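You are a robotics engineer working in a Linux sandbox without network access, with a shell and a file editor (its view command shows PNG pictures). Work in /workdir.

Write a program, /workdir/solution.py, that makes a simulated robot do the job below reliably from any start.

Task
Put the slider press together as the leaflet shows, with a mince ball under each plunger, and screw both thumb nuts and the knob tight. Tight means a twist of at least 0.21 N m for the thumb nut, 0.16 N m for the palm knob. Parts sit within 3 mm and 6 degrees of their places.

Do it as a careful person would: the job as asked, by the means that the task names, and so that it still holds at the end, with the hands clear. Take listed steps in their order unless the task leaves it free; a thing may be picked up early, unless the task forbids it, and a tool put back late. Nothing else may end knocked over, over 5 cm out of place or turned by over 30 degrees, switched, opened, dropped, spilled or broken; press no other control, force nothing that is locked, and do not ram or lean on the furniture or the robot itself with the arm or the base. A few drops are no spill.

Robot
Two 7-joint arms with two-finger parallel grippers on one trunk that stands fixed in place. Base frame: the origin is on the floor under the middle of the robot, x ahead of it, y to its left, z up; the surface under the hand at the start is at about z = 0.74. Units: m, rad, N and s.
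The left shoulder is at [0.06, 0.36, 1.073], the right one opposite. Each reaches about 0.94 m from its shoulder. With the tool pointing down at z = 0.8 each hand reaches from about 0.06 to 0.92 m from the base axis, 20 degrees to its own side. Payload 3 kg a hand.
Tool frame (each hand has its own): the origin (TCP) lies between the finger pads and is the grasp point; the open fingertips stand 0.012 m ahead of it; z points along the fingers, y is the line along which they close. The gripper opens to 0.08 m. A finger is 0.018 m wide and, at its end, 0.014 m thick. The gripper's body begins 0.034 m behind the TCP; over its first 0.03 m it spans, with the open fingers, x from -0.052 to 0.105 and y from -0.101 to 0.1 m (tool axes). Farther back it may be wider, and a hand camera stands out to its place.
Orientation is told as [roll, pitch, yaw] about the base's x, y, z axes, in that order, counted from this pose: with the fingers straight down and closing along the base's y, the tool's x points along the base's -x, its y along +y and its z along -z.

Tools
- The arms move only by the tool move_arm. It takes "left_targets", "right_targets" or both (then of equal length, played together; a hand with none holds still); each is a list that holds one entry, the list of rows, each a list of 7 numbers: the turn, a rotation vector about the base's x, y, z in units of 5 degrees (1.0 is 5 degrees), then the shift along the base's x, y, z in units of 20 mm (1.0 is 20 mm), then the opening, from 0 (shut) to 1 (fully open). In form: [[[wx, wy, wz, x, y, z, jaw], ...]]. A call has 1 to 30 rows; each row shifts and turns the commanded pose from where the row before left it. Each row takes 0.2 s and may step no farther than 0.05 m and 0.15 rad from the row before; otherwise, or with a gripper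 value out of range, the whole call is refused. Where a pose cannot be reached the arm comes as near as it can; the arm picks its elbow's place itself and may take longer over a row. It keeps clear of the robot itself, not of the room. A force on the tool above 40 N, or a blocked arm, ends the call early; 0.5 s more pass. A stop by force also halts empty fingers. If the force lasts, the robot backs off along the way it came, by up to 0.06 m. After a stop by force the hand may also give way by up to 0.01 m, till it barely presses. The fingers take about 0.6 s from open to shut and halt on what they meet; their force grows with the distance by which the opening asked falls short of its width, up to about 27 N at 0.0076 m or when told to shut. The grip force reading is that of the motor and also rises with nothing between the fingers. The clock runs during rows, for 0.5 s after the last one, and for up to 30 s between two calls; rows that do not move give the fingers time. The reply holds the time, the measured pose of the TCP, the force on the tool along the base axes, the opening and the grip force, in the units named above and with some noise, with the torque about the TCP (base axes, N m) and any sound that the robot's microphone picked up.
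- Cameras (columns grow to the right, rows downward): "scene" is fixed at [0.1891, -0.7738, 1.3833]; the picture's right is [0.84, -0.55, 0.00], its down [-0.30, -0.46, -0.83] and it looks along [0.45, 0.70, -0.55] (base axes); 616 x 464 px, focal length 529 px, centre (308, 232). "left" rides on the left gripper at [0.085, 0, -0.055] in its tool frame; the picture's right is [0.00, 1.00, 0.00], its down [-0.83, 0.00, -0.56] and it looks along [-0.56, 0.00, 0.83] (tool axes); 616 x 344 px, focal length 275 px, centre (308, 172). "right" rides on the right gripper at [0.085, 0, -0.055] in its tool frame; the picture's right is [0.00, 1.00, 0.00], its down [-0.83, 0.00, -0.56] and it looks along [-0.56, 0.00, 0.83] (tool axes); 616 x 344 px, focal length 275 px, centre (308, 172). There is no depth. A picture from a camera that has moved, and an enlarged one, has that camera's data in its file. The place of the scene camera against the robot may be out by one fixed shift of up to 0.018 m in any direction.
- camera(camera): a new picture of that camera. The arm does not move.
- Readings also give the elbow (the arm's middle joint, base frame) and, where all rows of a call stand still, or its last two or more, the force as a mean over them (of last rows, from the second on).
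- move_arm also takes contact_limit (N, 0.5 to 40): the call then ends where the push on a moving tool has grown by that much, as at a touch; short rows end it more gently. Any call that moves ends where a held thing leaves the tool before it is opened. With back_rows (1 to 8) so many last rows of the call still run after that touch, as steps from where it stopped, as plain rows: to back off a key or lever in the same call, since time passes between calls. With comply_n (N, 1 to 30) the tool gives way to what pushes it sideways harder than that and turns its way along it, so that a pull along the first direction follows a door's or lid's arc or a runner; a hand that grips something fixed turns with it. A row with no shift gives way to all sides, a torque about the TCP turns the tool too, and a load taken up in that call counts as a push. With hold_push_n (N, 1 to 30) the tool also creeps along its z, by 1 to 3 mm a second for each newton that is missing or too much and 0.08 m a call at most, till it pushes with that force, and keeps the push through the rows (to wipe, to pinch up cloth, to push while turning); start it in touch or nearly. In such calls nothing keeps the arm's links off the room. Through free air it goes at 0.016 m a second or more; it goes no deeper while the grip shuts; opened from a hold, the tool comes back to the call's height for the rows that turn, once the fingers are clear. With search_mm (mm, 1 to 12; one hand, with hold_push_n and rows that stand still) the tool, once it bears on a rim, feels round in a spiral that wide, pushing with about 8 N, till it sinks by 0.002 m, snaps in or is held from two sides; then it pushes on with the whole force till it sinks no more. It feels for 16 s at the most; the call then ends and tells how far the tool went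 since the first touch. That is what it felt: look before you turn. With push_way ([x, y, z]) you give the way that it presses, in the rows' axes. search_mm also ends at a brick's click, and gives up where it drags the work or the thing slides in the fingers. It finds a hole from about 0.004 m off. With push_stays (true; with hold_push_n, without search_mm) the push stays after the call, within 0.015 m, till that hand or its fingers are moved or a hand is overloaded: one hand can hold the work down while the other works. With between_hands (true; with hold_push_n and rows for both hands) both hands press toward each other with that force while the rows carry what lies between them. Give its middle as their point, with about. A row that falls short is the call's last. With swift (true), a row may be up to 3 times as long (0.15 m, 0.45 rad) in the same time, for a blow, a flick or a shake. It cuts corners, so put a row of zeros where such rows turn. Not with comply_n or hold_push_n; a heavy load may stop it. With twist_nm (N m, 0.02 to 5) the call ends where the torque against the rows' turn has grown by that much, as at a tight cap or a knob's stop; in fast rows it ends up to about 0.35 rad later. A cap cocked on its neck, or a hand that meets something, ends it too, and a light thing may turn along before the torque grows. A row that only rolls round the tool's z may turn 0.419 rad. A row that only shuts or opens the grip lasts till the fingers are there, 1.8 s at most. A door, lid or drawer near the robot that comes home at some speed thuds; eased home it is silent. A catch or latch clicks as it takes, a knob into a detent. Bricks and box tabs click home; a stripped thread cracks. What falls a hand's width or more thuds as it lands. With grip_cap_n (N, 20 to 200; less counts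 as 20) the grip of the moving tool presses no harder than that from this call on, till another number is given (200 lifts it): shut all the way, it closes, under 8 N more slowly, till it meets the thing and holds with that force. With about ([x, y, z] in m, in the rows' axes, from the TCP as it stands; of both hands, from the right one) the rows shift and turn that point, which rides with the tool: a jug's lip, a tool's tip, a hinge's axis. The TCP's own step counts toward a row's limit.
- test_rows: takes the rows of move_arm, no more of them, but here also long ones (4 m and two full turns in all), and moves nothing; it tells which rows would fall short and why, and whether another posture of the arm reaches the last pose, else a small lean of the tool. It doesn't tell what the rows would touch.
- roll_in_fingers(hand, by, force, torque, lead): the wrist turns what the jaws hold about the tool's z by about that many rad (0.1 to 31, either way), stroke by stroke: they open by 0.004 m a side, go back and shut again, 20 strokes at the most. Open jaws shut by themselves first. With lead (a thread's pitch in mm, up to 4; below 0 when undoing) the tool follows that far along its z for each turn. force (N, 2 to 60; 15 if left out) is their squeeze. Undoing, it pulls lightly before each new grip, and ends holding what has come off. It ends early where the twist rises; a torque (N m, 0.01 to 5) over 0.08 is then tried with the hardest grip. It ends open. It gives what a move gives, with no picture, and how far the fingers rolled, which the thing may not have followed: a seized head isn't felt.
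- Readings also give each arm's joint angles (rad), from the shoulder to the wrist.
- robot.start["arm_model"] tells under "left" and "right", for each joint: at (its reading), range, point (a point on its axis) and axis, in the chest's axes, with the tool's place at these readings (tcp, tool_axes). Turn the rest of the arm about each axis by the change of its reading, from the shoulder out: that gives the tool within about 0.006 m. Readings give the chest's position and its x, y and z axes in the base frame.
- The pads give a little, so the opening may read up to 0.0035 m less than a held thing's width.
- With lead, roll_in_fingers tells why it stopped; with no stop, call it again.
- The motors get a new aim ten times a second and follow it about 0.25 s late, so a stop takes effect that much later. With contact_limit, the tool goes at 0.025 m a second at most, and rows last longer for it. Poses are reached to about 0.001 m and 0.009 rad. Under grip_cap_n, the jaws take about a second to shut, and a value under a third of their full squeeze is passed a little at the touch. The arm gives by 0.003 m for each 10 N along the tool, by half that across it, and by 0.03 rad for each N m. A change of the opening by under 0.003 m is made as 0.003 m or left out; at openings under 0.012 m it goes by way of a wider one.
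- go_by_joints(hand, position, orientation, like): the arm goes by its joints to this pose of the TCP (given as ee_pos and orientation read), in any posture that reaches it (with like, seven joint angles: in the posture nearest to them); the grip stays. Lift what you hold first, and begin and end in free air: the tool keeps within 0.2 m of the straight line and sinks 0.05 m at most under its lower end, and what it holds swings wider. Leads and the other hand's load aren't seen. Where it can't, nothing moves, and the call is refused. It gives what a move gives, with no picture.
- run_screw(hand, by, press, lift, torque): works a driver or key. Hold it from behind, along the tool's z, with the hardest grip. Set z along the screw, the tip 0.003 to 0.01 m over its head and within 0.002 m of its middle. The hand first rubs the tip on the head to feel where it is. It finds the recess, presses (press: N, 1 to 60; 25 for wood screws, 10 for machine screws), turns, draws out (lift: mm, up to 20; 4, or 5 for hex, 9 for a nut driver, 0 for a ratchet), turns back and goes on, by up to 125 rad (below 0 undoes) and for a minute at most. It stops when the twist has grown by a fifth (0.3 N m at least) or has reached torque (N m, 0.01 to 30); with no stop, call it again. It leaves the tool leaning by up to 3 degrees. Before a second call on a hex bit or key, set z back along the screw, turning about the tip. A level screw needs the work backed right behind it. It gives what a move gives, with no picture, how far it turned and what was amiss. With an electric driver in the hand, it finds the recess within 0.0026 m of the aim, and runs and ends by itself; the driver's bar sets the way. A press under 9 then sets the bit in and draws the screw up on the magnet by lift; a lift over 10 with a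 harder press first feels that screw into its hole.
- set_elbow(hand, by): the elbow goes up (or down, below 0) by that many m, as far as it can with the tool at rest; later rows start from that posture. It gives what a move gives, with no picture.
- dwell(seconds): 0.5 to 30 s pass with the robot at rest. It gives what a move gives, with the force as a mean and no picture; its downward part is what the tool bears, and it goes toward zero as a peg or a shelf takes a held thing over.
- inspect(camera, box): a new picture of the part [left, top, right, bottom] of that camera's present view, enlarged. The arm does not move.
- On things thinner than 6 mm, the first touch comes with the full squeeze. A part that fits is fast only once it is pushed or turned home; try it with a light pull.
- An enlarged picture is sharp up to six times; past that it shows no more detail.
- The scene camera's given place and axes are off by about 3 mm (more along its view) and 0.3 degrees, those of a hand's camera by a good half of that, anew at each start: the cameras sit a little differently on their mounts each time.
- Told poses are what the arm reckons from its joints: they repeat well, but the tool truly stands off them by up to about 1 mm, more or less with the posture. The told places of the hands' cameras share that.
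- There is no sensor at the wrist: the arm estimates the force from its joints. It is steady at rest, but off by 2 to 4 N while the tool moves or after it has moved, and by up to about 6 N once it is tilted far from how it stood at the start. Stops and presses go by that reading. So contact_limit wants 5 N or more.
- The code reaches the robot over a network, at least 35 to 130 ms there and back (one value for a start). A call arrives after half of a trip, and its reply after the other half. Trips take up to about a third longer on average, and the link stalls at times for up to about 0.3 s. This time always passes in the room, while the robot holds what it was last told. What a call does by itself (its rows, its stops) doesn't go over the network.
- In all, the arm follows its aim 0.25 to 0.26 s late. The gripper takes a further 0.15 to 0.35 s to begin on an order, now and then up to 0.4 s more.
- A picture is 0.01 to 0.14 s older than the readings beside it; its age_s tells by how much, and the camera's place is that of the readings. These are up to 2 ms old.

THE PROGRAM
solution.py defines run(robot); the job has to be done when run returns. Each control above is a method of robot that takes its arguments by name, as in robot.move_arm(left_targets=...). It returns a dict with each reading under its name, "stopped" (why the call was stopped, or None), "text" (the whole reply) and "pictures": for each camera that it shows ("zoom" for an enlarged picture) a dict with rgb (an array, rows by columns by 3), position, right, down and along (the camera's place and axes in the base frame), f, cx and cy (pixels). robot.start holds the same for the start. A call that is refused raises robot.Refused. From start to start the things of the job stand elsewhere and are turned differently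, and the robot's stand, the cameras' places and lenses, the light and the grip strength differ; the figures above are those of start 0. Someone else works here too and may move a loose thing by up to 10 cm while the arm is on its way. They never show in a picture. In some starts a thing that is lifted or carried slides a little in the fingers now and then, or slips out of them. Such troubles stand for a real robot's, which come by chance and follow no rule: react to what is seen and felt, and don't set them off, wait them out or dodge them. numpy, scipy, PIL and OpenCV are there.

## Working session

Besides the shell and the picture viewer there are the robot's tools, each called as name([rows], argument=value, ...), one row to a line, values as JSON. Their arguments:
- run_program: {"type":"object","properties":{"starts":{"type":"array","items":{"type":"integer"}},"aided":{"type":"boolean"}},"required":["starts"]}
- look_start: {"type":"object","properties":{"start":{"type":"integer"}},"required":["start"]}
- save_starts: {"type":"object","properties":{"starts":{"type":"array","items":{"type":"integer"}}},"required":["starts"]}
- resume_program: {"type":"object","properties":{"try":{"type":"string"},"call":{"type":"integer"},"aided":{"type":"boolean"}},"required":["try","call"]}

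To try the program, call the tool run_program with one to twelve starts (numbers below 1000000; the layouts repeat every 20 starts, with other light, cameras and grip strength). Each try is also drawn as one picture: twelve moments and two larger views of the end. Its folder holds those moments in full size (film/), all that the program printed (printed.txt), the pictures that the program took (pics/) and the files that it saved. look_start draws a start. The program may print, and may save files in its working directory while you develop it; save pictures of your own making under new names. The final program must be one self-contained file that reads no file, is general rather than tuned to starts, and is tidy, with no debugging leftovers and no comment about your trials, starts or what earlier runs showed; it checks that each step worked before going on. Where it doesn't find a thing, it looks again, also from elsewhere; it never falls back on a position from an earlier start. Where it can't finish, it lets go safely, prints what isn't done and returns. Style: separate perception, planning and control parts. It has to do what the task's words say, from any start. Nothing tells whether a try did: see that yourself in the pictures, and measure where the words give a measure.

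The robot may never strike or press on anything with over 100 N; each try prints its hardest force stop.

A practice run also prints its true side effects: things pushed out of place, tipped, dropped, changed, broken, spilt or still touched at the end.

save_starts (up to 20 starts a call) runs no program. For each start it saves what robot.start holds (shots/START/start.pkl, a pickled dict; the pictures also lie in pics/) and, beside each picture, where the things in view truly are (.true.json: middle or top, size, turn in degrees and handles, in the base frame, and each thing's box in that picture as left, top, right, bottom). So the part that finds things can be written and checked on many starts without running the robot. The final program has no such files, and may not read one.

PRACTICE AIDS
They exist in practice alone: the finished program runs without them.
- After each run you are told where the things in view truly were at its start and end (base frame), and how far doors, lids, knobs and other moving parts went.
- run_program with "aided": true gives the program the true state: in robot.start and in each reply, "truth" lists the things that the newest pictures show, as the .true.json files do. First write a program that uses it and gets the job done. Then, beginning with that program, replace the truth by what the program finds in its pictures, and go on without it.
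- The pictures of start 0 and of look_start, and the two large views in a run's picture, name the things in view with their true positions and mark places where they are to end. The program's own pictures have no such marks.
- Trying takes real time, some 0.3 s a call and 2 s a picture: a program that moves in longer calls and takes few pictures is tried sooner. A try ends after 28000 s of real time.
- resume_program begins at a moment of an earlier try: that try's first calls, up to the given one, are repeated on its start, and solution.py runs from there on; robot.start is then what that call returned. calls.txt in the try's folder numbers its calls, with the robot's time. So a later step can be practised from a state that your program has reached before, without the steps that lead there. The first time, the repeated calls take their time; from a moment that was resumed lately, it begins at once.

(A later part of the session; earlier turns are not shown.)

```bash
cd /workdir && cat src/60_planning.py
```

```text
# ======================================================================================
# Planning: how a hand can stand, and the way from pose to pose
# ======================================================================================

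TOOL_DOWN = np.diag([-1.0, 1.0, -1.0])
FULL_OPENING = 0.08
AMPLE_ROOM = 0.015
MOST_LEAN = 62 * DEG


def tool_axes(yaw, lean=0.0):
    """Fingers down, turned by yaw; a lean above 0 lifts the camera's side of the hand."""
    return turn(yaw * UP) @ turn([0, lean, 0]) @ TOOL_DOWN


def tool_yaw(tool):
    return np.arctan2(-tool.R[0, 1], tool.R[1, 1])


def lean_of(tool):
    return np.pi - tool.tilt


def hand_boxes(gap):
    """The hand as boxes (low corner, high corner) in the tool's frame."""
    g = gap / 2 / MM
    fingers = [[(-9, g, -8), (9, g + 14, 12)], [(-10, g, -17), (10, g + 21, -8)], [(-11, g, -36), (11, g + 27, -17)]]
    fingers += [[(a[0], -b[1], a[2]), (b[0], -a[1], b[2])] for a, b in fingers]
    return MM * np.array(fingers + [[(-31, -102, -105), (31, 102, -34)], [(-52, -18, -82), (-28, 18, -43)],
                                    [(28, -8, -80), (80, 8, -48)], [(69, -24, -85), (113, 24, -45)],
                                    [(-32, -32, -165), (32, 90, -108)]])


def hand_corners(gap):
    return np.vstack([box_corners(box) for box in hand_boxes(gap)])


def outside_boxes(points, boxes):
    """How far each point lies outside each box, along each axis."""
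    return np.maximum(boxes[:, 0] - points[:, None], points[:, None] - boxes[:, 1])


def outside_wrist(points):
    """The same for the round link behind the hand."""
    beside = np.hypot(points[:, 0], points[:, 1]) - 0.045
    return np.stack([beside, np.minimum(beside, 0), np.abs(points[:, 2] + 0.1365) - 0.0285], 1)[:, None]


def least_distance(outside):
    """Below 0 where a point lies inside."""
    return float(np.min(np.linalg.norm(np.maximum(outside, 0), axis=2) + np.minimum(outside.max(2), 0), initial=1.0))


class Reach:
    """What an arm's lengths, its last joint and the other arm at rest allow."""
    WRIST_BACK, WRIST_ASIDE, LONGEST, SHORTEST = 0.2104, 0.088, 0.712, 0.204
    RESTS = {1: np.array([0.42, 0.38, 1.10]), -1: np.array([0.38, -0.50, 1.10])}

    def __init__(self, hand):
        self.hand, self.side = hand, 1 if hand == "left" else -1
        self.shoulder = np.array([0.06, 0.36 * self.side, 1.073])
        self.rest = Pose(self.RESTS[self.side], tool_axes(0))
        self.failed = []

    def wrist(self, tool):
        back = tool.p - self.WRIST_BACK * tool.axis
        way = self.shoulder - back
        return back + self.WRIST_ASIDE * unit(way - tool.axis * (way @ tool.axis))

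    def bearing(self, point):
        return np.arctan2(*(point - self.shoulder)[1::-1])

    def twist(self, tool):
        """The tool's yaw from the arm's own plane, counted up towards the nearer joint stop."""
        return wrap(self.side * (tool_yaw(tool) - self.bearing(tool.p)) + 45 * DEG) - 45 * DEG

    def slack(self, tool):
        """Above 0 where the pose is in reach, in m of the arm's stretch."""
        stretch = np.linalg.norm(self.wrist(tool) - self.shoulder)
        twist = self.twist(tool)
        apart = np.linalg.norm((tool.p - self.RESTS[-self.side])[:2]) - 0.27
        return min(self.LONGEST - stretch, stretch - self.SHORTEST, 100 * DEG - twist, twist + 192 * DEG, apart)

    def within(self, tool):
        """The pose, drawn towards the arm's rest as far as it must be to lie well in reach."""
        way = self.rest.at_height(tool.p[2]).p - tool.p
        return next((tool.shifted(share * way) for share in np.arange(0, 1, 0.04)
                     if self.slack(tool.shifted(share * way)) > 0.01), tool)

    def has_failed_near(self, tool):
        return any(distance(tool, pose.at_height(tool.p[2])) < 0.05 for pose in self.failed)


class Linkage:
    """An arm's joints. To follow the tool it turns them as little as it can, so its elbow wanders."""

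    def __init__(self, model, chest):
        self.zero, self.limits = np.array(model["at"]), np.transpose(model["range"])
        self.points, self.axes = chest.apply(model["point"]), unit(model["axis"]) @ chest.R.T
        self.tool = chest @ Pose(model["tcp"], Rotation.from_matrix(np.transpose(model["tool_axes"])).as_matrix())

    def stand(self, angles):
        """The tool's pose, the joints' places, and how each joint moves the tool."""
        motion, points, axes = Pose(), [], []
        for point, axis, R in zip(self.points, self.axes, turn((angles - self.zero)[:, None] * self.axes)):
            points.append(motion.apply(point))
            axes.append(motion.R @ axis)
            motion = motion @ Pose(point - R @ point, R)
        tool = motion @ self.tool
        return tool, np.array(points), np.hstack([np.cross(axes, tool.p - points), axes]).T

    def follow(self, angles, goal):
        for _ in range(2):
            tool, _, slopes = self.stand(angles)
            miss = np.concatenate([goal.p - tool.p, rotvec_of(goal.R @ tool.R.T)])
            angles = angles + slopes.T @ np.linalg.solve(slopes @ slopes.T + 1e-4 * np.eye(6), miss)
        return angles

    def room(self, angles):
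        """Below 0 where the elbow swings out, where it could meet the wall, or the arm gets twisted."""
        shoulder, elbow, wrist = self.stand(angles)[1][[0, 3, 4]]
        outwards = np.sign(shoulder[1]) * (np.array([elbow, wrist]) - shoulder)[:, 1]
        aside = abs((elbow - shoulder) @ unit(np.cross(UP, wrist - shoulder)))
        play = min(1.15 - abs(angles[2]), np.min(np.minimum(angles - self.limits[0], self.limits[1] - angles)[::2]) - 0.1)
        return min(max(0.06, outwards[1]) - outwards[0], 0.1 - aside, 0.1 * play, 0.03)

    def room_along(self, angles, poses):
        return min(map(self.room, list(accumulate(poses, self.follow, initial=angles))[1:]))

    def swing_for(self, angles, poses):
        """Postures to go through with the tool at rest, so that the elbow then keeps its place."""
        best, best_room = [], self.room_along(angles, poses)
        tool, _, slopes = self.stand(angles)
        free = np.linalg.svd(slopes)[2][-1]
        for way in (free, -free) if best_room < 0 else ():
            postures = [angles]
            while len(postures) < 12 and self.room(postures[-1]) >= min(0, self.room(angles)):
                free = np.linalg.svd(self.stand(postures[-1])[2])[2][-1]
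                way = free * np.sign(free @ way)
                postures.append(self.follow(postures[-1] + 0.25 * way, tool))
                room = self.room_along(postures[-1], poses)
                if room > best_room + 0.003:
                    best, best_room = postures[1:], room
        return best


class Obstacles:
    """Everything that a hand and its load have to keep clear of; hands cannot get under the bar."""

    def __init__(self, scene):
        self.room = scene.room
        clouds = [thing.cloud() for thing in scene.things()]
        clouds += [thing.cloud()[::3] - depth * UP for thing in scene.fitted() if thing.kind is BAR
                   for depth in np.arange(0.012, BAR_FOOT, 0.012)]
        self.points = np.vstack(clouds)

    def near(self, point, radius):
        return self.points[np.sum((self.points[:, :2] - point[:2]) ** 2, 1) < radius ** 2]

    def hand_clearance(self, reach, tool, gap, ahead=1.0):
        """The least room round the hand; room ahead of it counts so many times over."""
        local = tool.local(self.near(tool.p, 0.25))
        local = local[(local[:, 2] < 0.05) & (np.abs(local[:, :2]).max(1) < 0.15)]
        x, y, z = self.room.table.local(tool.apply(hand_corners(gap))).T
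        walls = min(self.room.half[0] - x.max(), self.room.half[1] - y.max(), self.room.half[1] + y.min()) + 0.02
        outside = np.hstack([outside_boxes(local, hand_boxes(gap)), outside_wrist(local)]) * [1, 1, ahead]
        return min(least_distance(outside), walls, ahead * z.min(), self._forearm_clearance(reach, tool))

    def _forearm_clearance(self, reach, tool):
        wrist = reach.wrist(tool)
        spine = np.vstack([tool.p - reach.WRIST_BACK * tool.axis, np.linspace(wrist, reach.shoulder + 0.2 * UP, 8)[:4]])
        high = self.points[self.points[:, 2] > spine[:, 2].min() - 0.12]
        wall = self.room.half[1] - self.room.table.local(wrist)[1]
        return np.linalg.norm(high[:, None] - spine, axis=2).min(initial=wall) - 0.07

    def load_clearance(self, thing):
        cloud = thing.kind.body.cloud
        local = thing.pose.local(self.near(thing.pose.p, np.abs(cloud).max() + 0.06))
        return least_distance(outside_boxes(local, np.array([[np.minimum(cloud.min(0), 0), cloud.max(0)]])))


def best_stance(reach, obstacles, tools, gap):
    """Of the tool's poses, the one with the most room round it and the easiest for the arm.

    Returns the pose and its merit, or None and 0 where none will do.
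    """
    easy = []
    for tool in tools:
        slack = min(reach.slack(tool.raised(rise)) for rise in (0, 0.1))
        if slack > 0 and lean_of(tool) < MOST_LEAN and not reach.has_failed_near(tool):
            strain = 0.1 * abs(reach.twist(tool)) + 0.4 * lean_of(tool) + 0.3 * max(0, 1 - slack / 0.03)
            easy.append((max(1 - strain, 0.1), tool))
    best, best_merit = None, 0.0
    for ease, tool in sorted(easy, key=lambda entry: -entry[0]):
        if ease * AMPLE_ROOM <= best_merit:
            break
        merit = ease * min(obstacles.hand_clearance(reach, tool, gap, ahead=4), AMPLE_ROOM)
        if merit > best_merit:
            best, best_merit = tool, merit
    return best, best_merit


def between(reach, a, b, step):
    """Poses from a to b, the wrist turning the way that its joint allows."""
    sweep = reach.side * (reach.twist(b) - reach.twist(a)) + wrap(reach.bearing(b.p) - reach.bearing(a.p))
    tilt = rotvec_of(turn(-sweep * UP) @ b.R @ a.R.T)
    angle = abs(sweep) + np.linalg.norm(tilt)
    count = int(max(np.linalg.norm(b.p - a.p) / step, angle / (3.5 * step))) + 1
    return [Pose(a.p + s * (b.p - a.p), turn(s * sweep * UP) @ turn(s * tilt) @ a.R)
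            for s in np.arange(1, count + 1) / count]


def route(reach, obstacles, start, goal, gap, load=None):
    """Corners of a way up, across and down: the lowest that keeps clear, else the clearest."""

    def room_along(corners):
        room = 1.0
        for a, b in zip(corners[1:-2], corners[2:-1]):
            for tool in between(reach, a, b, 0.02):
                room = min(room, obstacles.hand_clearance(reach, tool, gap), 0.012 + 3 * reach.slack(tool))
                if load is not None:
                    room = min(room, obstacles.load_clearance(load.carried(tool)))
                if room < best_room:
                    return room
        return room

    heights = np.arange(min(start.p[2], goal.p[2], TABLE_Z + 0.3), TABLE_Z + 0.44, 0.025)
    halfway = between(reach, start, goal, 0.02)
    halfway = halfway[len(halfway) // 2]
    best, best_room = None, -np.inf
    for height, aside in sorted(((h, a) for h in heights for a in (0, -0.08, -0.16, 0.08)),
                                key=lambda way: way[0] + 1.5 * abs(way[1])):
        across = [start] + [halfway.shifted([aside, 0, 0])] * (aside != 0) + [goal]
        corners = [start] + [pose.at_height(max(pose.p[2], height)) for pose in across] + [goal]
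        room = room_along(corners)
        if room > best_room + 1e-3:
            best, best_room = corners, room
        if best_room > 0.012:
            break
    return best[1:]


def aimed_at(mount, point, length, axes):
    """The tool's pose with these axes at which its camera looks at the point from that far."""
    return Pose(point - axes @ (mount.p + length * mount.axis), axes)


def viewpoints(scene, reach, mount, thing):
    """Up to three poses of the tool from which its camera sees the thing from different sides.

    Returns them in the order of the wrist's turn, and how good they are.
    """
    obstacles, options, chosen, total = Obstacles(scene), [], [], 0.0
    points = thing.cloud()[::max(1, len(thing.kind.body.cloud) // 40)]
    least = max(0.19, 1.1 * np.ptp(thing.kind.body.cloud, axis=0).max())
    for yaw, lean in product(np.arange(-180, 180, 30) * DEG, (0, 22 * DEG)):
        for length in least + np.array([0, 0.05, 0.1]):
            tool = aimed_at(mount, thing.middle, length, tool_axes(yaw, lean))
            if (reach.slack(tool) > 0.005 and not reach.has_failed_near(tool)
                    and obstacles.hand_clearance(reach, tool, FULL_OPENING) > 0.015):
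                seen = 1 - np.mean(hidden_by(scene.neighbours(thing), points, tool.apply(mount.p)))
                options.append((2 * seen - 3 * length - 0.1 * abs(reach.twist(tool)), tool))
                break

    def merit(option):
        sight = (option[1] @ mount).axis
        return option[0] + min([np.linalg.norm(sight - (other @ mount).axis) for other in chosen] + [0.7])

    while options and len(chosen) < 3:
        best = options.pop(int(np.argmax([merit(option) for option in options])))
        total += merit(best)
        chosen.append(best[1])
    return sorted(chosen, key=reach.twist), total


def either_side(tool, by):
    return [tool.shifted(side * by * tool.R[:, 1]) for side in (1, -1)]
```

```bash
cd /workdir && cat src/58_measuring.py src/59_strays.py src/75_looking.py; cat dev/pl2.py
```

```text
# ======================================================================================
# Perception: what is known of the table, of the press and of a part in the fingers
# ======================================================================================

@dataclass
class Scene:
    """The base's pose, the things that stand about, and the places that are filled."""
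    room: Room
    base: Pose
    props: list
    loose: list
    done: list

    def fitted(self):
        return [Thing(place.kind, place.pose(self.base)) for place in self.done]

    def things(self):
        leaflet = [Thing(LEAFLET, self.room.leaflet @ LEAFLET_LEANING)] if self.room.leaflet else []
        return [Thing(BASE, self.base)] + leaflet + self.props + self.loose + self.fitted()

    def neighbours(self, thing):
        """What may hide the thing from a camera close by."""
        return [other for other in self.things() if other is not thing
                and (not other.kind.round or np.linalg.norm(other.middle - thing.middle) < 0.17)]

    def missing(self, kind):
        return PARTS[kind] - sum(entry.kind is kind for entry in self.loose + self.done)

    def is_on_press(self, thing):
        return bool(np.all(np.abs(self.base.local(thing.cloud())[:, :2]) < [0.158, 0.048], 1).any())

    def without(self, thing):
        return replace(self, loose=[other for other in self.loose if other is not thing])


def press_with(places):
    """The base and the parts on it as one thing, but for the springs, whose spin is not known."""
    members = [(shape, offset + [place.x, 0, place.foot]) for place in places if place.kind is not SPRING
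               for shape, offset in place.kind.body.members]
    return replace(BASE, body=Body(BASE.body.members + members))


def motion_between(kind, before, after):
    """The motion that takes a part from one pose to another, without a round part's spin."""
    R = shortest_turn(before.axis, after.axis) if kind.round else after.R @ before.R.T
    return Pose(after.p - R @ before.p, R)


@dataclass
class Load:
    """A part in the fingers: its pose in the tool's frame, and how the camera saw it there."""
    kind: Kind
    grip: Pose
    gap: float
    seen: Fit = None

    def carried(self, tool):
        return Thing(self.kind, tool @ self.grip)

    def tool_for(self, pose):
        return pose @ self.grip.inverse()

    def follow(self, view):
        """Takes over a slide that the picture shows; tells whether there was one."""
        fit = fit_held(view, self.kind, self.seen.pose, may_have_slid=False)
        shift = distance(motion_between(self.kind, self.seen.pose, fit.pose) @ self.grip, self.grip, 0.02)
        if shift < (3 if self.kind is BALL else 0.7) * MM and fit.support > 0.75 * self.seen.support:
            return False
        fit = fit_held(view, self.kind, self.seen.pose)
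        self.grip, self.seen = motion_between(self.kind, self.seen.pose, fit.pose) @ self.grip, fit
        return True


def fit_held(view, kind, grip, may_have_slid=True):
    """The fit of a held part, with its pose in the tool's frame.

    One picture tells the part's distance and pitch less well, so they are only fitted for a slide.
    """
    tool = view.tool
    pose = tool @ grip
    sight = unit(Thing(kind, pose).middle - view.eye)
    across = tool.R[:, 1]
    free = [([*np.cross(across, sight), 0, 0, 0], 0.05), ([*across, 0, 0, 0], 0.05),
            (turning(tool.R[:, 0], tool.p, pose), 1 * DEG)]
    if may_have_slid:
        free += [([*sight, 0, 0, 0], 3 * MM), (turning(across, tool.p, pose), 5 * DEG)]
    if kind is SPRING:
        free.append((turning(pose.axis, pose.p, pose), 0.3))
    if kind is BAR:
        free.append((turning(tool.axis, tool.p, pose), 1 * DEG))
    fit = fit_body([view], kind.body, pose, *zip(*free), reach=(5 if may_have_slid else 2.5) * MM)
    return replace(fit, pose=tool.inverse() @ fit.pose)


def landmark(place, base):
    """What a part is lined up with: its shapes on the base, and the corners of what to look at."""
    if place.kind in (DISC, RING):
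        body, extent = BASE.body, [[-50, -50, 16], [50, 50, 20]]
    elif place.kind in (BALL, PLUNGER):
        body, extent = RING.body.shifted([place.x, 0, BASE_TOP]), [[-30, -30, 50], [30, 30, 84]]
    elif place.kind is KNOB:
        body, extent = BAR.body.shifted([0, 0, BAR_FOOT]), [[-25, -20, 125], [25, 20, 142]]
    else:
        body, extent = alone(POST).shifted([place.x, 0, BASE_TOP]), [[-15, -15, 110], [15, 15, 155]]
    return body, base.apply(box_corners(np.array(extent) * MM) + [place.x, 0, 0])


def fit_landmark(views, body, base):
    """Where the base would stand, going by these shapes on it alone."""
    twists = np.eye(6)[[0, 1, 2, 5] if np.ptp(body.cloud[:, 0]) > 2 * POST_X else [0, 1, 2]]
    return fit_body(views, body, base, twists, [0.05, 0.05, 0.5 * MM, 2 * DEG][:len(twists)], 6 * MM)


def hole_offset(views, base, place):
    """How far the bar's hole lies from the post at the place, along the bar and across it."""
    post = Thing(replace(BASE, body=POSTS), base)
    hole = base @ Pose([place.x, 0, BAR_FOOT])
    fit = fit_body([view.among([post]) for view in views], BAR.body.shifted([-place.x, 0, 0]), hole,
                   np.eye(6)[[0, 1, 2, 5]], [0.05, 0.05, 1 * MM, 1 * DEG], 5 * MM)
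    return hole.local(fit.pose.p)[:2] * (fit.support > 0.35)


def shows_mince(view, point):
    """Whether the picture has the colour of mince round the point."""
    pixel, depth = view.project(point)
    half = int(5 * MM * view.f / depth)
    u, v = np.round(pixel).astype(int)
    patch = view.rgb[max(v - half, 0):v + half + 1, max(u - half, 0):u + half + 1].reshape(-1, 3).astype(float)
    return len(patch) > 0 and np.mean(patch[:, 0] > 1.3 * patch[:, 2] + 4) > 0.6


# ======================================================================================
# Perception: parts that have fallen, and may lie anyhow
# ======================================================================================

PALE = ("white", "steel")


def find_strays(table_map, scene, kind):
    """Guesses at where a missing part lies: patches of its colour that nothing known accounts for."""
    alike = PALE if kind.colour in PALE else (kind.colour,)
    table_map = table_map.behind([thing for thing in scene.things() if thing.kind.colour in alike])
    over_press = np.all(np.abs((table_map.xy - scene.base.p[:2]) @ scene.base.R[:2, :2]) < [0.17, 0.06], -1)
    area = scene.room.is_open(table_map.xy, 0.035) & (np.linalg.norm(table_map.xy, axis=-1) < FARTHEST)
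    heights, radius = (kind.girth / 2, 0.045, 0.07, 0.1, 0.14), (kind.girth + kind.height) / 5
    cue = "busy" if kind is SPRING else kind.colour
    scores = np.array([table_map.ring_mean(table_map.layer(cue, height) * area, 0, radius / MM) for height in heights])
    scores[1:] *= over_press
    peaks = table_map.peaks(scores.max(0), 0.15, 0.06, scene.missing(kind) + 2)
    return [Thing(kind, Pose([*place, TABLE_Z + heights[scores[(..., *cell)].argmax()] - kind.height / 2]))
            for place, _, cell in peaks]


def poses_at(kind, xy, floor, tilts):
    """Poses on a floor in these tilts (in degrees), in so many directions that one of them is near enough to fit."""
    size = np.hypot(kind.girth, kind.height) / 2
    for tilt in np.multiply(tilts, DEG):
        whole = np.pi if kind.reversible and abs(tilt - np.pi / 2) < 1 * DEG else 2 * np.pi
        for yaw in np.linspace(0, whole, max(1, int(whole * np.sin(tilt) * size / 0.006)), endpoint=False):
            yield kind.laid(xy, tilt, yaw, floor)


def fit_loose(views, kind, pose, reach):
    """Fits a part that may be tilted any way."""
    middle = Thing(kind, pose).middle
    free = [*zip(SLIDE_AND_LIFT, (0.05, 0.05, 3 * MM))]
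    if kind is not BALL:
        free += [(turning(axis, middle, pose), 0.2) for axis in pose.R.T[:2 if kind.round and kind is not SPRING else 3]]
    return fit_body(views, kind.body, pose, *zip(*free), reach)


def merit_of(fit):
    return (fit.support - 0.3) * fit.count


def best_fit(views, kind, poses):
    """The best fit from any of the poses. Each picture judges it by itself, as they may disagree a little."""
    fits = [fit_loose(views, kind, pose, 14 * MM) for pose in poses]
    for spins in (8 if kind is SPRING else 1, 1):
        fits = [fit_loose(views, kind, fit.pose @ upright(0, 0, 0, 2 * np.pi * k / spins), 5 * MM)
                for fit in sorted(fits, key=merit_of)[-6:] for k in range(spins)]
    best = max(fits, key=merit_of)
    singly = [fit_body([view], kind.body, best.pose, reach=1.5 * MM) for view in views]
    return replace(best, support=sum(fit.support * fit.count for fit in singly) / max(best.count, 1))


def colour_share(views, colour, points):
    """How many of the points have this colour in the pictures that show them."""
    hits = []
    for view in views:
        pixels = view.project(points)[0]
        pixels = np.round(pixels[view.shows(pixels) & view.unhidden(points)]).astype(int)
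        hits += list(Colours(view).layers[colour][pixels[:, 1], pixels[:, 0]])
    return np.mean(hits) if hits else 0.0


def identify(views, scene, guess):
    """The part that the pictures show near the guess, in whatever pose it has; or None.

    The tilts in which it rests by itself are tried first, then those in which it may lean on something.
    """
    kind, xy = guess.kind, guess.middle[:2]
    views = [view.among(scene.neighbours(guess)) for view in views]

    def has_its_colour(thing, least):
        inner = thing.middle + 0.7 * (thing.cloud() - thing.middle)
        return kind.colour == "steel" or colour_share(views, kind.colour, inner) > least

    if not has_its_colour(guess, 0.05):
        return None
    points = np.vstack([thing.cloud() for thing in scene.things()])
    under = points[(np.linalg.norm(points[:, :2] - xy, axis=1) < 0.012) & (points[:, 2] < guess.middle[2] + 0.015)]
    floors = {TABLE_Z, under[:, 2].max(initial=TABLE_Z)}
    most = 0 if kind in (BALL, BAR) else 90 if kind.reversible else 180
    poses = [guess.pose]
    for tilts in (np.unique(kind.rests[:most + 1]) if most else [], np.arange(12, most, 15)):
        fit = best_fit(views, kind, poses + [pose for floor in floors for pose in poses_at(kind, xy, floor, tilts)])
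        poses = [fit.pose]
        if fit.support > 0.55:
            break
    thing = Thing(kind, kind.reversed(fit.pose) if kind.reversible and fit.pose.axis[2] < 0 else fit.pose)
    if thing.pose.tilt < 4 * DEG:
        thing.pose = upright(*(thing.middle - kind.height / 2 * UP), thing.pose.yaw)
    return thing if fit.support > 0.4 and fit.count > 100 and has_its_colour(thing, 0.5) else None


# ======================================================================================
# Control: looking the table over
# ======================================================================================

def sweep(arms, variant):
    """Pictures of the whole table from both hands; each variant looks from other places."""
    ahead, aside, yaw = [(0.0, 0.0, 0.0), (0.07, -0.05, 25.0), (0.03, 0.04, -25.0)][variant % 3]
    axes, views = tool_axes(yaw * DEG, 10 * DEG), []
    for sides, xs in (((0.36, -0.12), (0.55, 0.40, 0.26)), ((0.12, -0.42), (0.26, 0.40, 0.55))):
        for x in xs:
            eyes = [np.array([x + ahead, y + aside, 1.16]) for y in sides]
            move_both(arms, [aimed_at(arm.mount, eye, 0, axes) for arm, eye in zip(arms, eyes)])
            views += [arm.glance() for arm in arms]
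    move_both(arms, [arm.reach.rest for arm in arms])
    return views


def calibrate_camera(arm, base):
    """Looks at the base from several sides to find how the hand's camera sits."""
    extent = base.apply(box_corners(np.array([[-0.12, -0.05, 0], [0.12, 0.05, 0.02]])))
    views = []
    for yaw, lean, length in ((-55, 0, 0.29), (0, 0, 0.29), (55, 0, 0.29), (0, 25, 0.29), (0, 0, 0.42)):
        pose = arm.reach.within(aimed_at(arm.mount, base.apply(BASE_TOP * UP), length, tool_axes(yaw * DEG, lean * DEG)))
        arm.swing_elbow_for([pose])
        arm.move(pose)
        views.append(arm.close_up(extent))
    arm.swing_elbow_for([arm.reach.rest])
    arm.move(arm.reach.rest)
    correction, fit = calibrate(views, BASE.body, base)
    if fit.support < 0.4:
        raise Mishap(f"the {arm.hand} camera could not be calibrated on the base")
    arm.correction, arm.calibrated = correction, True


def find_press(finder, earlier, done):
    press = press_with(done)
    found = earlier and finder.confirm(Thing(press, earlier.base)) or finder.find(press, 1)
    if not found:
        raise Mishap("the base was not found")
    return found[0].pose


def survey(arms, earlier, done, variant):
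    """Looks the table over. Returns the scene, and guesses at the parts that need a closer look."""
    views, room = sweep(arms, variant), earlier and earlier.room
    if not all(arm.calibrated for arm in arms):
        base = find_press(Finder(views, room), earlier, done)
        for arm in arms:
            if not arm.calibrated:
                calibrate_camera(arm, base)
        for view in views:
            view.camera = view.told @ arms[HANDS.index(view.hand)].correction
    finder = Finder(views, room)
    scene = Scene(finder.room, find_press(finder, earlier, done), finder.props, [], done)
    scene.loose = [same for thing in (earlier.loose if earlier else ()) for same in finder.confirm(thing)]
    lost = [kind for kind in CLEAREST_FIRST if scene.missing(kind)]
    found = [thing for kind in lost for thing in finder.find(kind, scene.missing(kind))]
    scene.loose += found
    guesses = found if earlier else []
    return scene, guesses + [guess for kind in lost if kind.round and (earlier or scene.missing(kind))
                             for guess in find_strays(finder.map, scene, kind)]
# offline planning test on a run's survey:  pl2.py RUN:START[:k] ...
from fits import *
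import time
K={k.name:k for k in list(PARTS)+[PLATE,STAND]}
def scene_of(tag):
    r,s,*k=tag.split(':'); fn=f'/tmp/scene_{r}_{s}_{k[0] if k else 0}.pkl'; steps=leaflet_steps()
    if not os.path.exists(fn):
        S=loadfits(f'{r}:{s}')['surveys'][int(k[0]) if k else 0]
        F=Finder([toview(v) for v in S['views']]); del S['views']
        pickle.dump((F.room,[(p.kind.name,p.pose) for p in F.props],S),open(fn,'wb'))
    room,props,S=pickle.load(open(fn,'rb'))
    done=[p for st in steps for p in st if (p.kind.name,p.x) in S['done']]
    return Scene(room,Pose(*S['base']),[Thing(K[n],p) for n,p in props],[Thing(K[n],Pose(p,R)) for n,p,R in S['loose']],done),steps
def play(sc,steps,upto=99):
    R=[Reach(h) for h in HANDS]; t0=time.time(); out=[]; tmax=0
    for step in steps[:upto]:
        for n in range(12):
            places=[p for p in step if p not in sc.done]
            if not places: break
            t1=time.time()
            P=Planner(sc,R); tag='CLEAR'; mv=P.next_clearing(); f=None
            if not mv: tag='RESCUE'; mv=P.next_rescue([places]+steps[steps.index(step)+1:])
            if not mv:
                f=P.next_fitting(places); tag='DETOUR'
                if not f: mv=P.next_detour(places)
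            tmax=max(tmax,time.time()-t1)
            if f:
                w,p=f; tool,room=P.stance(w.reach,w.load,p.pose(sc.base,p.release_height(w.load.grip)),w.thing)
                pm=[x.merit for x in P.ways_to_take(w.thing) if x.grasp is w.grasp][0]; lean=lean_of(w.grasp)/DEG
                out.append(f"{p.kind.name.split()[-1][:3]}{w.reach.hand[0].upper()}"+(f"({pm/MM:.0f},{room/MM:.1f})" if pm<.006 or room<(.0015 if p.kind in (BALL,SPRING) else .003) else '')+(f"^{lean:.0f}" if lean>5 else '')); sc.loose.remove(w.thing); sc.done.append(p)
            elif mv:
                w,spot=mv; pose=spot.holding(w.thing.kind).pose
                out.append(f"[{tag} {w.thing.kind.name.split()[-1]} {w.reach.hand[0]} lean{lean_of(w.grasp)/DEG:.0f} {w.thing.pose.p[:2].round(2)}t{w.thing.pose.tilt/DEG:.0f}->{pose.p[:2].round(2)}t{w.releases[spot.rest]}/{spot.rest}]"); w.thing.pose=pose
            else: out.append(f'STUCK {places[0].kind.name} {[t.pose.p.round(2) for t in sc.loose if t.kind is places[0].kind]}'); sc.done+=places; sc.loose=[t for t in sc.loose if t.kind is not places[0].kind]; break
    return ' '.join(out)+' t%.0f/%.1f'%(time.time()-t0,tmax)
if __name__=='__main__':
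    for tag in sys.argv[1:]:
        sc,steps=scene_of(tag); print(tag,sc.base.p,play(sc,steps),flush=True)
```

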